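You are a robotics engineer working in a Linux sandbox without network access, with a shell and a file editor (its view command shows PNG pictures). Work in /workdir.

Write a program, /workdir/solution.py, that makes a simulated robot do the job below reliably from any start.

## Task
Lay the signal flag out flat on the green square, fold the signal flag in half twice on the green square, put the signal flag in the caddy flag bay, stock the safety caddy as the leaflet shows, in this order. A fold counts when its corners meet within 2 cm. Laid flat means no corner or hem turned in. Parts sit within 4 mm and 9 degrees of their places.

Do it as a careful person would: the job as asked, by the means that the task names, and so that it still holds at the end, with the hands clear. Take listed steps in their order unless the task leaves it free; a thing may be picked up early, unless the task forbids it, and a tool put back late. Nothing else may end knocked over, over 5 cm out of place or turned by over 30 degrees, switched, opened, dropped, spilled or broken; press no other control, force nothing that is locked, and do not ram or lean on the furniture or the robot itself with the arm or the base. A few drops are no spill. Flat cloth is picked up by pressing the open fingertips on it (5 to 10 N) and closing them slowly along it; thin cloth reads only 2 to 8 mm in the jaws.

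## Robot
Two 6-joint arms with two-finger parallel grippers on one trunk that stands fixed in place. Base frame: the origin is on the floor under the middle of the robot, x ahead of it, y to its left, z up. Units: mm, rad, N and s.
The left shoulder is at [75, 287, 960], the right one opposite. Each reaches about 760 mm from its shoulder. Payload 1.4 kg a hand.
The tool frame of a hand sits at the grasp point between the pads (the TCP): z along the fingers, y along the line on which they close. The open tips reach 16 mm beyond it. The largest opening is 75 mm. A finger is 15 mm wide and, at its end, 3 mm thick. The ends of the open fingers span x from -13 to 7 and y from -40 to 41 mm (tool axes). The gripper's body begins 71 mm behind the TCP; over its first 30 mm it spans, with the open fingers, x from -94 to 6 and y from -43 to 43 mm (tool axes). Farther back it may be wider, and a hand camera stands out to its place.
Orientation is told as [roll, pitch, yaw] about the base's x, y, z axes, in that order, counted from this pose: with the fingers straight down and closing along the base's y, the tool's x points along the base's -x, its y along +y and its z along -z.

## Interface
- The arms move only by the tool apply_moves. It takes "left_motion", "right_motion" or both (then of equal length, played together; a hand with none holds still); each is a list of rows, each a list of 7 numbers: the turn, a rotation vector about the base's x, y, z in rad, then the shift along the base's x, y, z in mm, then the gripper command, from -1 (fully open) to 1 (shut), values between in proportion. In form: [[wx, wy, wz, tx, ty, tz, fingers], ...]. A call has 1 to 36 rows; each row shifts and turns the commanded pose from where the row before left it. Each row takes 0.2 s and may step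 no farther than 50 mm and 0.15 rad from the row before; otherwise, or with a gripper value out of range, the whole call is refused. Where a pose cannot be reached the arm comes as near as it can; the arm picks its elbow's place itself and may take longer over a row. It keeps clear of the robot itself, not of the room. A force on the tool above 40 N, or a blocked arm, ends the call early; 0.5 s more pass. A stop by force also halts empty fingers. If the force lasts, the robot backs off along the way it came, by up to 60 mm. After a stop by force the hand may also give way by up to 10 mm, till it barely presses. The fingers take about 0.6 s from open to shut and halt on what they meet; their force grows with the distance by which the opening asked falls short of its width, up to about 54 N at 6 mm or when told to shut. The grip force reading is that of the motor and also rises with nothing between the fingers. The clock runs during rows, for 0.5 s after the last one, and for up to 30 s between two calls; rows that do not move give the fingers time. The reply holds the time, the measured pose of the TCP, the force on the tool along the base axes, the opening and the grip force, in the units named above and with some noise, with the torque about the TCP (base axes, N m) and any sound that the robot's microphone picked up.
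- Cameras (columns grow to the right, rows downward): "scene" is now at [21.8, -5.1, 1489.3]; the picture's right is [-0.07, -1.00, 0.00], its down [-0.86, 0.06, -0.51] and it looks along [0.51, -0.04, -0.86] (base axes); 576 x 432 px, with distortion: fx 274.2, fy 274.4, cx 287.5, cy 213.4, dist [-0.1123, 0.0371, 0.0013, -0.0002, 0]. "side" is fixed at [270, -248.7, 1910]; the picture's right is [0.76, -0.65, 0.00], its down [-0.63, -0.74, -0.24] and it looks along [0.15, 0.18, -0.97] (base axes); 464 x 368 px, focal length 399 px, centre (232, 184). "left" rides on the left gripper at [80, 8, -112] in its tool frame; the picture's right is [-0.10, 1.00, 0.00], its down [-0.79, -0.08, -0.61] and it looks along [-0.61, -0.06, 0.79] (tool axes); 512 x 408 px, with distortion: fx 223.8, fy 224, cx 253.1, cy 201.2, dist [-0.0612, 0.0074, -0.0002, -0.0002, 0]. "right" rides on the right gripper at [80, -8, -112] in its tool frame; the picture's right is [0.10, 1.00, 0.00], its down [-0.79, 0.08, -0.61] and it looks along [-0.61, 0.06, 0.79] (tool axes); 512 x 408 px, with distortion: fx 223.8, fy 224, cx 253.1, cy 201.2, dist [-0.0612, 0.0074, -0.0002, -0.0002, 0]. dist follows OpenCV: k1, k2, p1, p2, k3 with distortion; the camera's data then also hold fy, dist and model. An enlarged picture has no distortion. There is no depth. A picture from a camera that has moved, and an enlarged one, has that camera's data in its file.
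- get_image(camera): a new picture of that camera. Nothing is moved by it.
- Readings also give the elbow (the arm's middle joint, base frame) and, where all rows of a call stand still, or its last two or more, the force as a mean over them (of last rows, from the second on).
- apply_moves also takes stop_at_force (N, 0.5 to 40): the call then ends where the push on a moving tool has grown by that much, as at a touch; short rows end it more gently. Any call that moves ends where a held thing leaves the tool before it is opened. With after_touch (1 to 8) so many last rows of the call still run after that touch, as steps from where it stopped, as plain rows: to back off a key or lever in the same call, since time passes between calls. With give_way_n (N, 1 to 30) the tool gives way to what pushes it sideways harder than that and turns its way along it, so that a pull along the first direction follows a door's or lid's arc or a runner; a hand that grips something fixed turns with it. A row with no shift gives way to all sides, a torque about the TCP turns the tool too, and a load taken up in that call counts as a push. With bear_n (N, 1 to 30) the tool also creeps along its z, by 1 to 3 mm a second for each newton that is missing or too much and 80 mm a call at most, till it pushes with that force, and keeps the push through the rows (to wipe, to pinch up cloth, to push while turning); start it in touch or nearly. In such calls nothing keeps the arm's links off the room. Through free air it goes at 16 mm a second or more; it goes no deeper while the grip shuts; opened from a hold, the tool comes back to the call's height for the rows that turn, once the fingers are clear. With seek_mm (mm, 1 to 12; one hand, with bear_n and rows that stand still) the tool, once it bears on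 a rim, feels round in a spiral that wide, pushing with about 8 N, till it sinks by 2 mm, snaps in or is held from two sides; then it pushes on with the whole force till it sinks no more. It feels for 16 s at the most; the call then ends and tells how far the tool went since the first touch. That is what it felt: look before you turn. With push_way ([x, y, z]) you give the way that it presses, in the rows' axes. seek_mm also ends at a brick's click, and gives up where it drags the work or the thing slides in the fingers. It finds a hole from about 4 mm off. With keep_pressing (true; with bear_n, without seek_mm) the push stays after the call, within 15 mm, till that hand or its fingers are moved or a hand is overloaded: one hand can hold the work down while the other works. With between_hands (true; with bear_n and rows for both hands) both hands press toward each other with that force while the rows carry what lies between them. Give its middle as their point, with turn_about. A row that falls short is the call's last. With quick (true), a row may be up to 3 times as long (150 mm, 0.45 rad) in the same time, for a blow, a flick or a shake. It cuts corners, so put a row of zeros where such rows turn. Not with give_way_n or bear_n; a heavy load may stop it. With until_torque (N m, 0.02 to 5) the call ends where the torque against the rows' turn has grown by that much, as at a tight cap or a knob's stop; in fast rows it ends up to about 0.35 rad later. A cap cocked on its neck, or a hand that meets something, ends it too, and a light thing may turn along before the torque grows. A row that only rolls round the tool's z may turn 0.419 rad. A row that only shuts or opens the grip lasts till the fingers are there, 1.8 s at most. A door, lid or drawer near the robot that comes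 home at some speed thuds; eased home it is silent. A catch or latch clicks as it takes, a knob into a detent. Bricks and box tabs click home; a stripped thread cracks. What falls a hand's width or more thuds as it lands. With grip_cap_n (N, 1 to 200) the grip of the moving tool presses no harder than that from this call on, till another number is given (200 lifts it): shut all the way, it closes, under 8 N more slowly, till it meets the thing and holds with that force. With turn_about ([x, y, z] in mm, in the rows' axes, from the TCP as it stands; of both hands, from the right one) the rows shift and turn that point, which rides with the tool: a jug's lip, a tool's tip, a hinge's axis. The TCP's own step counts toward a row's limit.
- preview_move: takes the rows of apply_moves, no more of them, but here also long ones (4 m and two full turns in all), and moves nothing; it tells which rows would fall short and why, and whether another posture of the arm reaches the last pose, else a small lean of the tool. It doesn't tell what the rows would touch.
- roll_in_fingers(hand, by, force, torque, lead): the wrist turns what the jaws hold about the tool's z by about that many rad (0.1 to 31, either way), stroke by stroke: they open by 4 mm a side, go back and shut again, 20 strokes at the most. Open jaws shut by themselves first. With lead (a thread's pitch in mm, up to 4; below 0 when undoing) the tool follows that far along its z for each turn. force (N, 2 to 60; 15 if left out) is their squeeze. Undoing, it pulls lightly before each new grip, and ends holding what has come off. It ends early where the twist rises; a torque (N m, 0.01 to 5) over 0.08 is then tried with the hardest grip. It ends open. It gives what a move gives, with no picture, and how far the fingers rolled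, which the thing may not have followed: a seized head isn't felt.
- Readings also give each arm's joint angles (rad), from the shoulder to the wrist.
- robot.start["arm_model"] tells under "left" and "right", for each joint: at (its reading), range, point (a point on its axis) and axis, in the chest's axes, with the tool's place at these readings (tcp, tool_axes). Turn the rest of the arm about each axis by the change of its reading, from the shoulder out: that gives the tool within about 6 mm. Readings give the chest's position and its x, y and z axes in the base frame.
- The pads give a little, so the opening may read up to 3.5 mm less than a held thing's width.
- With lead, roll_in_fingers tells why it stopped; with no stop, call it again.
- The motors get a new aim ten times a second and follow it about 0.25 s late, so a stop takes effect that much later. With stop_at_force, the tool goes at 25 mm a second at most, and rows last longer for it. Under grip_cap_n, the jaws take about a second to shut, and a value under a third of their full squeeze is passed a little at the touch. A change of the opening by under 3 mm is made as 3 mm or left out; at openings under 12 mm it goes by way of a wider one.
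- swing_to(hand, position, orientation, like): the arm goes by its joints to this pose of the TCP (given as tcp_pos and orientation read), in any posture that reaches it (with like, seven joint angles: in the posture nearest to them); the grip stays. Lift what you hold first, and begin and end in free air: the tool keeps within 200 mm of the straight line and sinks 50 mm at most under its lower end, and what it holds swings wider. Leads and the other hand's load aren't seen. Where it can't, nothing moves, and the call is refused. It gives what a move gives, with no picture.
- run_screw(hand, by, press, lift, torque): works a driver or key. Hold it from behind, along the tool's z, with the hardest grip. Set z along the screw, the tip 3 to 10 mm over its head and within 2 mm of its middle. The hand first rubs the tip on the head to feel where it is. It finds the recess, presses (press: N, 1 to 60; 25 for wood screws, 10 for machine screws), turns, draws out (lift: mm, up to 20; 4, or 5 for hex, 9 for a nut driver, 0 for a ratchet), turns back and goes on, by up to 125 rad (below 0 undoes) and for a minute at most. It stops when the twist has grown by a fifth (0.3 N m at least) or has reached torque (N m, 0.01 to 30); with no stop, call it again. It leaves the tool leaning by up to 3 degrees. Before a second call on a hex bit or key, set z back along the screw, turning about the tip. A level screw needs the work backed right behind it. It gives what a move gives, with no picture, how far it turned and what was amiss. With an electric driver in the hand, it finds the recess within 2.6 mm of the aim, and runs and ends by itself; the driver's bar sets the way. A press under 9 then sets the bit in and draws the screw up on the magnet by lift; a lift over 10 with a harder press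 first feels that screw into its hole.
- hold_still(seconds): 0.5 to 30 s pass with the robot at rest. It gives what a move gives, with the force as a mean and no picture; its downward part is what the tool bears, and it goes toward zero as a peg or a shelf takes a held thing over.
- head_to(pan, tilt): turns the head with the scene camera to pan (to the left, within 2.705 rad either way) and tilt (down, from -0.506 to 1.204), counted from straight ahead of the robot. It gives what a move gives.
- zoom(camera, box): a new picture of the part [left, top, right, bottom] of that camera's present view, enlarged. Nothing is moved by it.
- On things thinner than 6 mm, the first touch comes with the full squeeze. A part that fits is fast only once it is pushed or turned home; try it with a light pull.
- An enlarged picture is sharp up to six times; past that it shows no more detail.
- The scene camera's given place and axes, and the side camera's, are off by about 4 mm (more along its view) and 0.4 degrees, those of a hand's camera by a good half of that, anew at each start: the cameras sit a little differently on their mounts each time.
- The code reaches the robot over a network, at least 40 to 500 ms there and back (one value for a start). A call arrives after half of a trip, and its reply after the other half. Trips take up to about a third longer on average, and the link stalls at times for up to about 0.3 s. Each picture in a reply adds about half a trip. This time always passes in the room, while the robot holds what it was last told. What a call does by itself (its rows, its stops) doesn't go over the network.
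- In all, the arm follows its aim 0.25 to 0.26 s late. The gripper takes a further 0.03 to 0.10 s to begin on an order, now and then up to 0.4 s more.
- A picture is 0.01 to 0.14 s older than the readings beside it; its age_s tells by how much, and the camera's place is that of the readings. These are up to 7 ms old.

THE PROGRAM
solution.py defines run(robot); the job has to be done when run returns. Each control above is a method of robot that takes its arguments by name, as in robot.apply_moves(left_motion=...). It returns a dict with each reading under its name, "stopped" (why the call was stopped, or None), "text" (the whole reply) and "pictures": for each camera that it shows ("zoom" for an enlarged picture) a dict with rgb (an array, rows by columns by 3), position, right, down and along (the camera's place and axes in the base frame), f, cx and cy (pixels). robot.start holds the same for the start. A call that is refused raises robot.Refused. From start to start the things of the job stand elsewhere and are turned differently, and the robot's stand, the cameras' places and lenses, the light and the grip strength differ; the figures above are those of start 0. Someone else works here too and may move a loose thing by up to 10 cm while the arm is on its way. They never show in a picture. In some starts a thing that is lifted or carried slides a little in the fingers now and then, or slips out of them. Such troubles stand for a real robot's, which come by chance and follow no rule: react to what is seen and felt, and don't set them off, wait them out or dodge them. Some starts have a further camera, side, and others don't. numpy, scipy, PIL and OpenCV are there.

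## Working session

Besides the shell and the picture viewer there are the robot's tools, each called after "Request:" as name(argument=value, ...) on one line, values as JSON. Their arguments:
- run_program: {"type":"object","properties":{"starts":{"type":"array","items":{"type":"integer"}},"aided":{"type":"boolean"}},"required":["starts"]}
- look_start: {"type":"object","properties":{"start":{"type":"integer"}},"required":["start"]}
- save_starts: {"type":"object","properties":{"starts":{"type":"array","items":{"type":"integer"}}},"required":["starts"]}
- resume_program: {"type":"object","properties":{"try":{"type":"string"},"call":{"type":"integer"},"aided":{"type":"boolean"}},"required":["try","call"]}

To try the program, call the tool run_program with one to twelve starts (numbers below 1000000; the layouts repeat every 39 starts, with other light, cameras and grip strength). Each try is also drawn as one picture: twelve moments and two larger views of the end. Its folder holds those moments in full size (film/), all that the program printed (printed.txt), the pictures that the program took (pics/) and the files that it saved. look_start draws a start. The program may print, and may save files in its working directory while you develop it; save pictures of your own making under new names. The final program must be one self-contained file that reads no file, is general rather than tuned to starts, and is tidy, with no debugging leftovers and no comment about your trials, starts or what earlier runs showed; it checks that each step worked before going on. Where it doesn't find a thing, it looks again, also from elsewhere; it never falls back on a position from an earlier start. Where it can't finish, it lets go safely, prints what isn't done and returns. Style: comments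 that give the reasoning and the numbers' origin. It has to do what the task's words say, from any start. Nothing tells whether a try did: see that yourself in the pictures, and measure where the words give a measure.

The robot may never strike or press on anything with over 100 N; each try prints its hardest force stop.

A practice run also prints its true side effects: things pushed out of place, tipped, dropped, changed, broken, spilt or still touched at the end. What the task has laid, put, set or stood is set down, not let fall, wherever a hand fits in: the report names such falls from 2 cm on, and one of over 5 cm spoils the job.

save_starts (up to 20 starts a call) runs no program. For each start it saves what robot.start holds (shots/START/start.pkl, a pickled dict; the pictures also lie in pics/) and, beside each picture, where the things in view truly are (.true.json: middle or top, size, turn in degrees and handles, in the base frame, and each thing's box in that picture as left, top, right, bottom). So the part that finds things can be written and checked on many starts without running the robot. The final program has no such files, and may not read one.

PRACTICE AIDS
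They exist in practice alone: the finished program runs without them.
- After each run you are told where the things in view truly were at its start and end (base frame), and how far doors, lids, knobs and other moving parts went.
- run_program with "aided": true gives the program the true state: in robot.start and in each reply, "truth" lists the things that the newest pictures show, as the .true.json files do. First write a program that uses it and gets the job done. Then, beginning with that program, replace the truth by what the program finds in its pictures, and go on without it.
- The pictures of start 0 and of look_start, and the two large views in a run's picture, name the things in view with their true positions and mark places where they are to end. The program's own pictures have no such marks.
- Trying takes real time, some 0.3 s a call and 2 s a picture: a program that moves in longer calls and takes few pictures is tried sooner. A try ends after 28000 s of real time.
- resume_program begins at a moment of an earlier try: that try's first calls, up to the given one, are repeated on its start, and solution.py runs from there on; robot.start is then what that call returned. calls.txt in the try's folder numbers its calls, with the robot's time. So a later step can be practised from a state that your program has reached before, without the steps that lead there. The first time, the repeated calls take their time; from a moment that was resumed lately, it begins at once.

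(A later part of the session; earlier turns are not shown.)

```bash
cd /workdir && cat > dev/pin.py <<'E'
import re,glob,sys,numpy as np
np.set_printoptions(precision=0,suppress=True,linewidth=220)
def C(l):
    m=re.findall(r'(-?\d+),(-?\d+),(-?\d+)',l); return np.array(m,float) if len(m)==4 else None
for d in [d for a in sys.argv[1:] for d in sorted(glob.glob('runs/%s_start*'%a))]:
    try: LL=open(d+'/log.txt').read().split('\n')
    except: continue
    on=False;p=[];o=None;dn=None
    for l in LL:
        if 'spots' in l: on=True
        if on and re.search(r'#\d+ pinched',l): p.append(l.split('pinched ')[1])
        if on and ' down ' in l and dn is None: dn=[np.array(x.split(),float)[2] for x in re.findall(r'\[([^\]]*)\]',l)]
        if on and 'FOLDED' in l: o=C(l); w=re.findall(r'\[([^\]]*)\]',l)[1]; break
    if o is None: continue
    print(d[5:].ljust(12),str(p).ljust(24),'z,F',np.array(dn),'ad',(o[0]-o[3])[:2],'bc',(o[1]-o[2])[:2],w)
E
python3 dev/pin.py 132 135 137 139 140; for r in 135_start22 137_start66 139_start66 140_start81; do sed -n '/^def pinch/,/^def carry/p' runs/$r/solution.py | md5sum; grep -m1 "pinch(hands, 4" runs/$r/solution.py; done; grep -A4 "^ *15[4-7] " runs/140_start81/trace.txt | cut -c1-220 | head -16
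```

```text
132_start1   ['1.7 1.7']              z,F [-2.  8.  0.  9.] ad [-2. 12.] bc [6. 7.] 147. 374.
132_start10  ['1.7 1.4']              z,F [ 1. 10.  4.  9.] ad [-4.  6.] bc [-27.  33.] 139. 372.
132_start11  ['1.8 1.8']              z,F [-2.  9.  4. 10.] ad [-4. 12.] bc [13. 17.] 138. 382.
132_start12  ['1.7 0.0', '0.0', '1.9'] z,F [-1.  8. -3.  7.] ad [-42.  -2.] bc [-11.   8.] 138. 373.
132_start2   ['1.6 1.9']              z,F [-1.  8.  6. 11.] ad [-191.   25.] bc [-96.  21.] 187. 369.
132_start3   ['1.2 1.6']              z,F [2. 9. 1. 7.] ad [-248.   40.] bc [-56.  20.] 202. 375.
132_start4   ['0.0 1.8', '2.0']       z,F [-1.  9.  1.  7.] ad [6. 4.] bc [0. 2.] 132. 372.
132_start5   ['1.9 1.5']              z,F [1. 7. 1. 9.] ad [-15.   5.] bc [ 5. 13.] 142. 377.
132_start6   ['1.9 1.9']              z,F [ 1.  9. -3.  7.] ad [-12.  18.] bc [13. 16.] 130. 384.
132_start7   ['1.9 1.7']              z,F [1. 9. 0. 8.] ad [6. 7.] bc [12.  8.] 132. 372.
132_start8   ['2.0 2.0']              z,F [-3.  8.  6. 11.] ad [7. 9.] bc [6. 3.] 146. 375.
132_start9   ['1.8 0.0', '1.8']       z,F [-3.  8. -1.  7.] ad [2. 2.] bc [4. 6.] 135. 374.
135_start22  ['1.8 1.8']              z,F [-0.  8. -1.  7.] ad [4. 6.] bc [7. 7.] 141. 375.
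135_start23  ['1.7 1.7']              z,F [ 1.  8. -4.  7.] ad [-252.  -64.] bc [-48.  33.] 197. 324.
135_start24  ['1.8 1.6']              z,F [ 2.  9. -5.  8.] ad [1. 0.] bc [-4.  1.] 141. 375.
135_start25  ['1.9 1.6']              z,F [-1.  8. -4.  8.] ad [ 1. 13.] bc [-2.  3.] 141. 373.
135_start26  ['1.8 1.8']              z,F [ 1.  8. -0.  8.] ad [5. 3.] bc [4. 3.] 141. 376.
135_start27  ['1.7 1.7']              z,F [-2.  9. -2.  7.] ad [5. 0.] bc [-1.  3.] 142. 375.
135_start28  ['0.0 1.9', '1.9']       z,F [ 7. 10. -2.  7.] ad [ 4. 44.] bc [-171.  121.] 181. 348.
135_start29  ['1.5 1.8']              z,F [-1.  7. -3.  6.] ad [6. 6.] bc [ 5. -1.] 149. 372.
135_start30  ['1.6 1.6']              z,F [-1.  9. -4.  8.] ad [-44.   8.] bc [-6.  0.]  58. 334.
135_start31  ['1.8 1.8']              z,F [-3.  9. -3.  7.] ad [-2.  8.] bc [7. 7.] 142. 376.
135_start32  ['1.7 1.7']              z,F [ 4. 10. -1.  7.] ad [4. 1.] bc [-3.  4.] 141. 374.
135_start33  ['1.7 2.0']              z,F [ 3. 10.  5. 10.] ad [4. 7.] bc [-2.  6.] 139. 373.
137_start61  ['1.9 0.0', '1.9']       z,F [-3.  8.  1.  9.] ad [ 9. -4.] bc [7. 9.] 137. 375.
137_start66  ['1.8 1.8']              z,F [ 3. 10.  1.  9.] ad [5. 3.] bc [1. 3.] 139. 376.
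137_start68  ['1.8 1.8']              z,F [ 2.  9. -3.  8.] ad [-1.  7.] bc [2. 6.] 138. 375.
137_start70  ['1.6 1.6']              z,F [ 1.  8. -0.  8.] ad [-3.  2.] bc [-3.  4.] 140. 375.
137_start71  ['1.6 1.6']              z,F [ 3.  9. -0.  8.] ad [-6.  6.] bc [0. 4.] 141. 375.
137_start73  ['1.9 1.7']              z,F [ 6. 10. -1.  8.] ad [-5.  3.] bc [-4.  4.] 138. 374.
137_start74  ['1.9 1.5']              z,F [ 3. 11.  3.  8.] ad [-3.  1.] bc [3. 9.] 139. 363.
137_start75  ['0.0 0.3', '1.7 1.7']   z,F [ 1.  8. -5.  7.] ad [-207.    7.] bc [-226.   10.] 227. 368.
137_start76  ['1.5 1.7']              z,F [1. 8. 0. 9.] ad [4. 3.] bc [-1. -1.] 148. 373.
137_start77  ['1.7 1.7']              z,F [ 1. 10.  1.  9.] ad [0. 0.] bc [-4.  1.] 139. 375.
137_start78  ['0.0 1.9', '1.9']       z,F [-2.  8.  3.  8.] ad [ 6. 13.] bc [6. 6.] 138. 375.
137_start79  ['0.0 1.9', '1.9']       z,F [-2.  8.  5. 11.] ad [-4.  7.] bc [-1.  4.] 144. 372.
139_start40  ['2.0 1.7']              z,F [1. 8. 0. 8.] ad [ 0. 10.] bc [3. 2.] 146. 375.
139_start51  ['1.8 1.4']              z,F [-1.  8. -1.  7.] ad [-10.  16.] bc [2. 7.] 146. 378.
139_start56  ['1.7 0.0', '1.7']       z,F [-2.  7.  1.  8.] ad [-1. -2.] bc [-14.   3.] 139. 374.
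139_start64  ['1.6 1.9']              z,F [-1.  7. -1.  8.] ad [-10.   6.] bc [-7.  7.] 139. 375.
139_start66  ['1.8 0.0', '1.8']       z,F [ 3. 10.  2. 10.] ad [-2.  8.] bc [9. 6.] 137. 377.
139_start70  ['1.6 1.6']              z,F [ 1.  8. -1.  7.] ad [-1.  4.] bc [1. 4.] 149. 375.
139_start71  ['1.6 1.8']              z,F [ 3.  9. -1.  7.] ad [-3.  6.] bc [-2.  3.] 135. 378.
139_start73  ['1.9 1.9']              z,F [ 6. 10. -0.  7.] ad [-11.   4.] bc [-9.  4.] 144. 376.
139_start75  ['1.7 0.0', '1.7']       z,F [ 1.  8. -5.  6.] ad [4. 5.] bc [19. 10.] 143. 378.
139_start77  ['1.7 1.9']              z,F [ 1. 10.  1.  8.] ad [2. 7.] bc [7. 4.] 136. 376.
139_start79  ['1.7 1.7']              z,F [-2.  8.  5.  9.] ad [1. 4.] bc [ 4. -1.] 148. 372.
140_start81  ['0.0 0.0', '1.9 1.9']   z,F [1. 9. 2. 8.] ad [-1. 12.] bc [17.  5.] 116. 377.
140_start82  ['0.0 1.6', '1.8']       z,F [ 3.  9. -5.  6.] ad [28. -1.] bc [17. -3.] 147. 375.
140_start83  ['1.8 0.0', '2.0']       z,F [-3.  7. -4.  9.] ad [ 5. -8.] bc [-6. -1.] 150. 372.
140_start84  ['0.0 0.0', '2.0 2.0']   z,F [-5.  8. -1.  7.] ad [1. 0.] bc [5. 0.] 118. 366.
140_start85  ['0.0 1.5', '1.9']       z,F [-0.  7. -2.  6.] ad [3. 5.] bc [11.  6.] 141. 375.
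140_start86  ['0.0 1.6', '1.9']       z,F [-0.  8.  3.  8.] ad [-6.  1.] bc [3. 6.] 141. 373.
140_start87  ['1.6 1.6']              z,F [0. 8. 2. 8.] ad [1. 7.] bc [14.  5.] 145. 375.
140_start89  ['1.8 0.0', '1.8']       z,F [-1.  8. -1.  8.] ad [-5. 10.] bc [5. 2.] 138. 375.
140_start93  ['1.9 1.9']              z,F [ 1.  8. -2.  8.] ad [8. 3.] bc [10.  4.] 142. 378.
140_start94  ['1.8 1.4']              z,F [1. 8. 4. 7.] ad [16.  8.] bc [-6.  2.] 133. 367.
140_start97  ['0.0 1.7', '1.9']       z,F [1. 9. 1. 9.] ad [-14.  17.] bc [0. 8.] 141. 377.
1a7242bda7bad7f0fb1b9a5ddc4dafca  -
        pinch(hands, 44, 7)
1a7242bda7bad7f0fb1b9a5ddc4dafca  -
        pinch(hands, 44, 7)
1a7242bda7bad7f0fb1b9a5ddc4dafca  -
        pinch(hands, 44, 7)
1a7242bda7bad7f0fb1b9a5ddc4dafca  -
        pinch(hands, 44, 7)
154 335.5 left 4 {} [401.0, 346.2, 756.3] [0.026, 0.035, 1.613] [-3.0, 0.7, 10.2] [0.08, -0.19, 0.0] 44.2 0.1 None []
154 335.5 right 4 {} [395.7, -0.3, 755.8] [0.064, -0.012, 1.492] [-1.9, -2.0, 7.3] [0.07, 0.15, -0.04] 44.2 0.0 None []
155 337.0 left 4 {'bear_n': 7, 'push_way': [0, 0, -1]} [401.2, 346.6, 756.8] [0.026, 0.035, 1.613] [-1.4, -0.6, 7.3] [0.06, -0.13, 0.02] 44.2 0.1 None []
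155 337.0 right 4 {'bear_n': 7, 'push_way': [0, 0, -1]} [396.0, -0.7, 755.6] [0.066, -0.01, 1.49] [-1.6, -2.0, 8.8] [0.08, 0.16, 0.01] 44.2 0.0 None []
156 340.4 left 8 {'bear_n': 7, 'push_way': [0, 0, -1]} [401.9, 346.1, 756.5] [0.021, 0.038, 1.613] [0.6, 1.2, 10.1] [0.09, 0.03, -0.02] 18.2 1.0 None []
156 340.4 right 8 {'bear_n': 7, 'push_way': [0, 0, -1]} [395.3, -0.8, 756.0] [0.068, -0.009, 1.492] [-3.1, -1.8, 6.5] [0.07, -0.01, 0.02] 18.0 0.6 None []
157 346.1 left 1 {} [402.2, 345.8, 756.6] [0.019, 0.043, 1.614] [-1.6, -0.2, 8.2] [0.13, 0.03, 0.03] 0.0 42.1 None []
157 346.1 right 1 {} [395.6, -0.7, 756.0] [0.07, -0.009, 1.49] [-2.5, -1.4, 6.8] [0.06, -0.01, 0.01] 1.4 1.6 None []
158 347.9 left 6 {} [403.6, 346.9, 773.8] [0.014, 0.038, 1.614] [0.6, 0.1, -0.8] [-0.02, -0.08, -0.02] 0.0 42.2 None []
158 347.9 right 6 {} [396.2, -0.8, 769.9] [0.066, -0.012, 1.492] [0.3, 0.5, -1.5] [0.02, -0.06, -0.04] 0.0 41.8 None []
159 349.4 left 4 {} [397.6, 346.0, 820.3] [0.03, 0.04, 1.616] [-0.1, -0.4, 0.7] [-0.01, 0.03, -0.01] 44.4 0.1 None []
160 351.4 right 6 {} [395.2, -0.0, 819.3] [0.07, -0.007, 1.494] [0.3, -1.0, 0.6] [-0.04, -0.02, 0.04] 44.3 0.0 None []
```

```bash
cd /workdir && cat > dev/pin2.py <<'E'
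import re,glob,sys,numpy as np,collections
rows=[]
for f in sorted(glob.glob('runs/1[0-4][0-9]_*/trace.txt')):
    T={'left':[],'right':[]}
    for l in open(f):
        m=re.match(r'(\d+) ([\d.]+) (\w+) (\d+) (\{.*?\}) (\[.*?\]) (\[.*?\]) (\[.*?\]) (\[.*?\]) ([\d.-]+) ([\d.-]+)',l)
        if m: T[m[3]].append((int(m[1]),float(m[2]),int(m[4]),eval(m[5]),*[np.array(eval(m[k])) for k in (6,7,8,9)],float(m[10]),float(m[11])))
    for h,t in T.items():
        lastfail=-99
        for i in range(2,len(t)-2):
            a,b,c,d=t[i-1:i+3]
            if 'bear_n' in b[3] and 15<b[8]<22 and a[8]>30 and c[2]==1 and c[8]<8 and abs(abs(b[5][2])-1.57)<.4 and length_ok(a,b) if False else ('bear_n' in b[3] and 15<b[8]<22 and a[8]>30 and c[2]==1 and c[8]<8 and abs(abs(b[5][2])-1.57)<.4):
                ok=d[8]>.7; retry=b[0]-lastfail<14
                if not ok: lastfail=b[0]
                rows.append((f.split('/')[1],h,round(a[8]),b[3]['bear_n'],b[2],retry,ok,a[6][2],b[6][2],b[8],b[9],c[8],c[1]-b[1],*(b[4]-a[4]),*(a[7]),a[4][2]))
G=collections.defaultdict(list)
for r in rows: G[(r[0].split('_')[0],r[2]//4*4,r[3],r[4],r[5])].append(r[6])
for k,v in G.items(): print(k,sum(v),len(v),end=' | ')
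print()
np.set_printoptions(precision=2,suppress=True,linewidth=200)
for h in ('left','right'):
  for ok in (1,0):
    R=np.array([r[7:] for r in rows if r[1]==h and r[6]==ok and not r[5] and 40<r[2]<48 and r[3]==7]); print(h,ok,len(R),'\n',R.mean(0),'\n',R.std(0))
for r in rows:
    if not r[6] and 40<r[2]<48: print(r[:2],np.array(r[7:]))
E
python3 dev/pin2.py
```

```text
('103', 56, 7, 12, False) 2 2 | ('110', 56, 7, 12, False) 2 2 | ('118', 56, 7, 11, False) 20 20 | ('122', 56, 7, 11, False) 12 12 | ('122', 44, 7, 8, False) 11 12 | ('122', 44, 9, 8, True) 1 1 | ('132', 44, 7, 8, False) 19 22 | ('132', 40, 9, 8, True) 0 1 | ('132', 44, 11, 8, True) 1 1 | ('132', 40, 7, 8, False) 2 2 | ('132', 44, 9, 8, True) 2 2 | ('134', 44, 7, 8, False) 22 23 | ('134', 44, 9, 8, True) 1 1 | ('134', 40, 7, 8, False) 1 1 | ('135', 44, 7, 8, False) 23 24 | ('135', 44, 9, 8, True) 1 1 | ('136', 44, 7, 8, False) 19 21 | ('136', 44, 9, 8, True) 2 2 | ('136', 40, 7, 8, False) 1 1 | ('137', 44, 7, 8, False) 19 23 | ('137', 44, 9, 8, True) 5 5 | ('137', 40, 7, 8, False) 0 1 | ('139', 44, 7, 8, False) 19 22 | ('139', 44, 9, 8, True) 3 3 | ('140', 44, 7, 8, False) 12 22 | ('140', 44, 9, 8, True) 9 9 | ('140', 40, 9, 8, True) 1 1 | 
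left 1 75 
 [  8.64   8.51  18.14   0.71   1.73   3.91   0.6   -0.5    0.01   0.05   0.02  -0.01 755.78] 
 [1.33 1.09 0.67 0.41 0.14 2.14 1.2  1.02 0.34 0.06 0.15 0.03 1.33]
left 0 12 
 [  8.15   8.41  18.14   0.78   0.     4.56   0.55  -0.61  -0.14   0.05   0.01  -0.01 755.87] 
 [1.62 1.26 0.63 0.43 0.   1.98 2.39 0.8  0.46 0.05 0.17 0.04 1.47]
right 1 73 
 [  8.85   8.17  18.12   0.62   1.71   3.91  -0.07   0.24   0.1    0.01   0.14  -0.01 758.13] 
 [1.41 1.47 0.7  0.37 0.15 2.15 1.02 1.84 0.38 0.06 0.11 0.03 2.19]
right 0 14 
 [  9.11   8.2   18.23   0.59   0.29   4.46  -0.91  -0.82   0.11   0.01   0.2   -0.02 758.16] 
 [1.26 1.49 0.58 0.28 0.53 1.94 0.84 0.65 0.37 0.05 0.08 0.03 1.38]
('122_start5', 'right') [  9.     8.7   18.6    0.7    0.     5.7   -0.6    0.3    0.1   -0.06   0.24   0.   759.  ]
('132_start12', 'right') [  8.9   10.    19.1    0.1    0.     1.4    0.2   -1.8    0.1    0.05   0.25  -0.07 759.  ]
('132_start12', 'right') [ 12.2    9.2   17.8    1.3    0.     1.4   -1.9   -1.6    0.     0.11   0.25  -0.01 758.7 ]
('132_start4', 'left') [  7.9    8.1   18.4    0.6    0.     5.6    3.7   -1.    -0.2    0.04  -0.13   0.04 756.6 ]
('132_start9', 'right') [  8.     7.2   19.5    1.3    0.     5.6   -1.2   -0.6   -0.8   -0.06   0.25  -0.02 760.3 ]
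('134_start4', 'right') [  7.7   10.3   18.5    0.6    0.     1.1   -0.3    0.1    0.1    0.03   0.07  -0.01 757.8 ]
('135_start28', 'left') [  4.5   10.    18.     0.7    0.     5.7   -3.    -0.6   -1.     0.07   0.1   -0.03 756.9 ]
('136_start10', 'left') [  8.1    9.8   17.5    1.4    0.     5.8    2.    -0.9   -0.3    0.1   -0.18   0.01 752.7 ]
('136_start9', 'right') [  7.4    6.3   18.3    0.7    0.     1.8   -1.5   -1.2    0.3   -0.02   0.19   0.01 759.9 ]
('137_start61', 'right') [  8.8    8.6   18.5    0.2    0.     5.6    1.3   -1.     0.3    0.03   0.12  -0.01 759.2 ]
('137_start75', 'left') [  7.4    7.8   17.7    1.     0.     5.8   -0.1   -1.2   -0.4    0.05   0.14  -0.01 756.4 ]
('137_start75', 'right') [ 10.6   10.9   17.7    0.8    0.7    5.8   -1.5   -1.     0.3   -0.01   0.3   -0.02 756.7 ]
('137_start78', 'left') [ 11.5    8.1   17.8    0.5    0.     5.5   -2.9   -0.7    0.6    0.06   0.21  -0.02 753.4 ]
('137_start79', 'left') [  8.3    5.3   19.9    0.3    0.     5.8    0.5   -1.9    0.1    0.07   0.14  -0.06 756.1 ]
('139_start56', 'right') [  9.4    9.2   17.9    0.3    0.     5.6   -1.3   -1.    -0.6    0.02   0.23   0.01 759.  ]
('139_start66', 'right') [  8.5    8.9   18.4    0.6    0.     5.7   -0.6    0.1    0.     0.06   0.04  -0.03 757.6 ]
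('139_start75', 'right') [  8.9    7.5   17.7    0.6    0.3    5.7   -1.9   -1.1    0.4   -0.02   0.23   0.   756.8 ]
('140_start81', 'left') [  7.3   10.1   18.2    1.     0.     5.7    0.7   -0.5   -0.3    0.06  -0.13   0.02 756.8 ]
('140_start81', 'right') [  8.8    6.5   18.     0.6    1.4    5.7   -0.7   -0.1    0.4    0.08   0.16   0.01 755.6 ]
('140_start82', 'left') [  7.1    9.3   18.1    0.1    0.     1.2    5.2    0.8   -0.9    0.04  -0.15   0.   757.  ]
('140_start83', 'right') [ 12.7    6.9   17.2    0.8    0.     1.3   -1.6   -1.1    0.6   -0.04   0.36  -0.07 758.3 ]
('140_start84', 'left') [ 10.2    7.6   17.9    0.9    0.     5.8    1.9   -1.     0.4    0.07  -0.23   0.05 754.4 ]
('140_start84', 'right') [  9.7    7.7   17.9    0.4    0.     5.8   -1.4   -1.5    0.2    0.05   0.2   -0.03 756.1 ]
('140_start85', 'left') [  8.5    8.2   17.5    1.6    0.     1.2    1.1    1.     0.3   -0.1   -0.05  -0.02 756.  ]
('140_start86', 'left') [  8.3    8.1   18.     0.9    0.     5.6   -2.    -0.1    0.     0.05   0.17  -0.05 756.5 ]
('140_start89', 'right') [  9.1    6.1   17.9    0.5    1.6    5.7   -1.6   -1.6    0.1    0.06   0.22  -0.02 759.  ]
('140_start97', 'left') [  8.7    8.5   18.7    0.3    0.     1.    -0.5   -1.2    0.     0.06   0.25  -0.07 757.6 ]
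```

```bash
cd /workdir && python3 dev/pin.py 118 122 134 | cut -c1-120; for d in runs/122_*; do echo -n "$d "; grep -m1 "{" $d/log.txt | cut -c1-120; done; grep -n "pinch(hands" runs/118_start*/solution.py runs/122_start5/solution.py | head -4; sed -n '/def fold_lengthwise/,/def fold_across/p' runs/122_start5/solution.py | head -40
```

```text
118_start0   ['1.3 1.8']              z,F [-3.  8.  1.  7.] ad [-8. 16.] bc [-12.   4.] 144. 371.
118_start1   ['2.0 1.7']              z,F [-2.  7.  1.  9.] ad [22.  4.] bc [ -8. -11.] 143. 341.
118_start10  ['2.0 1.4']              z,F [0. 8. 4. 8.] ad [ 7. -1.] bc [-11.   1.] 135. 365.
118_start2   ['1.9 1.6']              z,F [-1.  8.  6. 11.] ad [0. 4.] bc [3. 6.] 136. 373.
118_start3   ['1.6 1.6']              z,F [2. 9. 1. 9.] ad [9. 3.] bc [-7. -6.] 136. 362.
118_start4   ['1.6 1.6']              z,F [ 0. 10.  1.  8.] ad [13. -8.] bc [-5. -6.] 136. 380.
118_start5   ['1.9 1.9']              z,F [1. 8. 2. 9.] ad [  5. -14.] bc [-5. -4.] 136. 341.
118_start6   ['1.5 1.5']              z,F [ 1.  9. -2.  7.] ad [ 0. 21.] bc [ 4. 11.] 142. 363.
118_start7   ['1.7 1.9']              z,F [1. 9. 0. 7.] ad [ 7. -1.] bc [ 4. -1.] 136. 335.
118_start8   ['2.0 2.0']              z,F [-3.  8.  7. 11.] ad [-22.  12.] bc [-3.  2.] 146. 364.
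122_start0   ['1.8 1.8']              z,F [-4.  8.  1.  9.] ad [ 0. 14.] bc [4. 5.] 135. 361.
122_start1   ['1.7 1.7']              z,F [-2.  8.  1.  8.] ad [15. -2.] bc [-2.  3.] 128. 353.
122_start10  ['2.0 0.8']              z,F [ 1.  8. 33. 23.] ad [ 7. 20.] bc [-258.   44.] 237. 309.
122_start11  ['1.8 1.8']              z,F [-2.  8.  4.  9.] ad [-28.  46.] bc [ 4. 14.] 123. 334.
122_start2   ['1.9 1.9']              z,F [-0.  9.  6. 10.] ad [20.  1.] bc [4. 1.] 128. 365.
122_start3   ['1.6 1.6']              z,F [ 2. 10.  2.  8.] ad [ 3. 20.] bc [3. 6.] 151. 371.
122_start4   ['1.6 1.6']              z,F [0. 8. 0. 7.] ad [ 25. -13.] bc [ 3. -2.] 134. 358.
122_start5   ['1.9 0.0', '1.9']       z,F [ 2.  9.  2. 10.] ad [-12.  18.] bc [2. 4.] 124. 358.
122_start6   ['1.9 1.5']              z,F [ 1.  9. -2.  7.] ad [-11.  10.] bc [5. 9.] 134. 343.
122_start7   ['1.9 1.9']              z,F [1. 8. 1. 7.] ad [23. -5.] bc [17.  1.] 131. 346.
122_start8   ['2.0 2.0']              z,F [-4.  8.  7. 11.] ad [-25. -20.] bc [-7.  2.] 123. 347.
122_start9   ['1.8 1.8']              z,F [-2.  8. -1.  7.] ad [-7.  6.] bc [6. 5.] 137. 354.
134_start1   ['1.7 1.7']              z,F [-2.  8.  0.  7.] ad [7. 5.] bc [-2.  3.] 136. 373.
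134_start10  ['1.7 1.7']              z,F [1. 9. 4. 9.] ad [2. 3.] bc [0. 2.] 144. 376.
134_start11  ['1.8 1.8']              z,F [-2.  9.  4. 10.] ad [-1.  8.] bc [-3.  3.] 142. 377.
134_start12  ['1.7 1.8']              z,F [-1.  8. -4.  8.] ad [1. 2.] bc [-7. -1.] 144. 375.
134_start16  ['1.6 1.6']              z,F [0. 7. 6. 8.] ad [12. 16.] bc [11.  7.] 136. 367.
134_start2   ['1.6 1.9']              z,F [-1.  9.  7. 10.] ad [-17.   9.] bc [ 0. 10.] 138. 378.
134_start3   ['1.9 1.6']              z,F [ 2. 10.  1.  7.] ad [0. 6.] bc [-4.  1.] 145. 374.
134_start4   ['1.6 0.0', '1.8']       z,F [-1.  7.  1.  7.] ad [ 3. 11.] bc [-8.  0.] 130. 367.
134_start5   ['1.5 1.9']              z,F [1. 9. 2. 8.] ad [-7.  6.] bc [-7.  1.] 145. 374.
134_start6   ['1.5 1.5']              z,F [ 1.  9. -3.  7.] ad [5. 9.] bc [0. 5.] 147. 375.
134_start7   ['1.7 1.7']              z,F [1. 9. 1. 8.] ad [ 2. -5.] bc [-12.  -4.] 147. 374.
134_start8   ['2.0 1.6']              z,F [-3.  8.  7. 10.] ad [13.  6.] bc [-4.  0.] 145. 375.
runs/122_start0   68 #57 VARIANT {'wide': 0, 'stretch': 0, 'gather': 56, 'press': 0, 'bias': 5, 'bite': 32, 'depth': 16, 'side': 0}
runs/122_start1   64 #57 VARIANT {'wide': 0, 'stretch': 4, 'gather': 44, 'press': 0, 'bias': 5, 'bite': 32, 'depth': 16, 'side': 1}
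runs/122_start10   70 #57 VARIANT {'wide': 20, 'stretch': 4, 'gather': 56, 'press': 1, 'bias': 5, 'bite': 32, 'depth': 16, 'side': 1}
runs/122_start11   66 #57 VARIANT {'wide': 20, 'stretch': 11, 'gather': 44, 'press': 1, 'bias': 5, 'bite': 32, 'depth': 16, 'side': 0}
runs/122_start2   62 #57 VARIANT {'wide': 0, 'stretch': 11, 'gather': 56, 'press': 1, 'bias': 5, 'bite': 32, 'depth': 16, 'side': 1}
runs/122_start3   68 #57 VARIANT {'wide': 0, 'stretch': 0, 'gather': 44, 'press': 1, 'bias': 5, 'bite': 32, 'depth': 16, 'side': 0}
runs/122_start4   61 #57 VARIANT {'wide': 0, 'stretch': 4, 'gather': 56, 'press': 0, 'bias': 5, 'bite': 32, 'depth': 24, 'side': 0}
runs/122_start5   66 #57 VARIANT {'wide': 0, 'stretch': 11, 'gather': 44, 'press': 0, 'bias': 5, 'bite': 32, 'depth': 24, 'side': 1}
runs/122_start6   61 #57 VARIANT {'wide': 20, 'stretch': 0, 'gather': 56, 'press': 1, 'bias': 5, 'bite': 32, 'depth': 24, 'side': 1}
runs/122_start7   67 #57 VARIANT {'wide': 20, 'stretch': 4, 'gather': 44, 'press': 1, 'bias': 5, 'bite': 32, 'depth': 24, 'side': 0}
runs/122_start8   66 #57 VARIANT {'wide': 20, 'stretch': 11, 'gather': 56, 'press': 0, 'bias': 5, 'bite': 32, 'depth': 16, 'side': 0}
runs/122_start9   61 #57 VARIANT {'wide': 20, 'stretch': 0, 'gather': 44, 'press': 0, 'bias': 5, 'bite': 32, 'depth': 16, 'side': 1}
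runs/118_start0/solution.py:965:def pinch(hands, opening, force):
runs/118_start0/solution.py:1215:        pinch(hands, 56, 7)
runs/118_start1/solution.py:965:def pinch(hands, opening, force):
runs/118_start1/solution.py:1215:        pinch(hands, 56, 7)
    def fold_lengthwise(self, flag):
        """Both hands pinch the long middle line at its ends and lift it, so that the halves hang
        side by side. Drawn toward the robot as they sink, these lie down one on the other."""
        yaw, fly = flag.pose[2], HOIST - flag.reach(0) + 18
        spots = {self.left: placed(flag.pose, (np.mean(flag.sides(HOIST - BAND - 12)) + 1, HOIST - 18)),
                 self.right: placed(flag.pose, (np.mean(flag.sides(fly)) + 5, fly))}
        hands = {arm: (xy, arm.level_axes([xy], yaw)) for arm, xy in spots.items()}
        LOG("spots", *spots.values())
        pinch(hands, V['gather'], 7)
        DEV_truth(self.bench, "pinched")
        # Forward, height, and how far the fingers lean (share of 32 degrees) to lay the crease over.
        way = np.array([(0, 80, 0), (40, 135, 0.3), (90, 140, 0.7), (30, 112, 1), (-15, 80, 1),
                        (-55, 45, 1), (-90, 10, 1)])
        way[1:, 0] += max(0, 325 - min(xy[0] for xy in spots.values()) + 90) * np.minimum(way[1:, 2] / 0.7, 1)
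        axis = np.r_[toward(yaw - math.pi / 2), 0] * math.radians(32)
        stretch = V['stretch'] and np.clip(FLAG[1] - flag.reach(0), 0, 20) + V['stretch']
        apart = unit(spots[self.left] - spots[self.right]) * stretch / 2
        LOG("stretch", stretch)
        ways = {arm: [(at_height(xy + side * apart + forward * toward(yaw), height), turn(lean * axis) @ R)
                      for forward, height, lean in way] for (arm, (xy, R)), side in zip(hands.items(), (1, -1))}
        carry({arm: way[:3] for arm, way in ways.items()})
        DEV_truth(self.bench, "up")
        LOG("pull", self.left.force, self.right.force)
        held = carry({arm: way[3:] for arm, way in ways.items()})
        DEV_truth(self.bench, "laid")
        ease(dict.fromkeys(hands, 5 * UP), 4, opening=22)
        ease(dict.fromkeys(hands, np.r_[-20 * toward(yaw), 60]), 6)
        return held

    def fold_across(self, strip):
```

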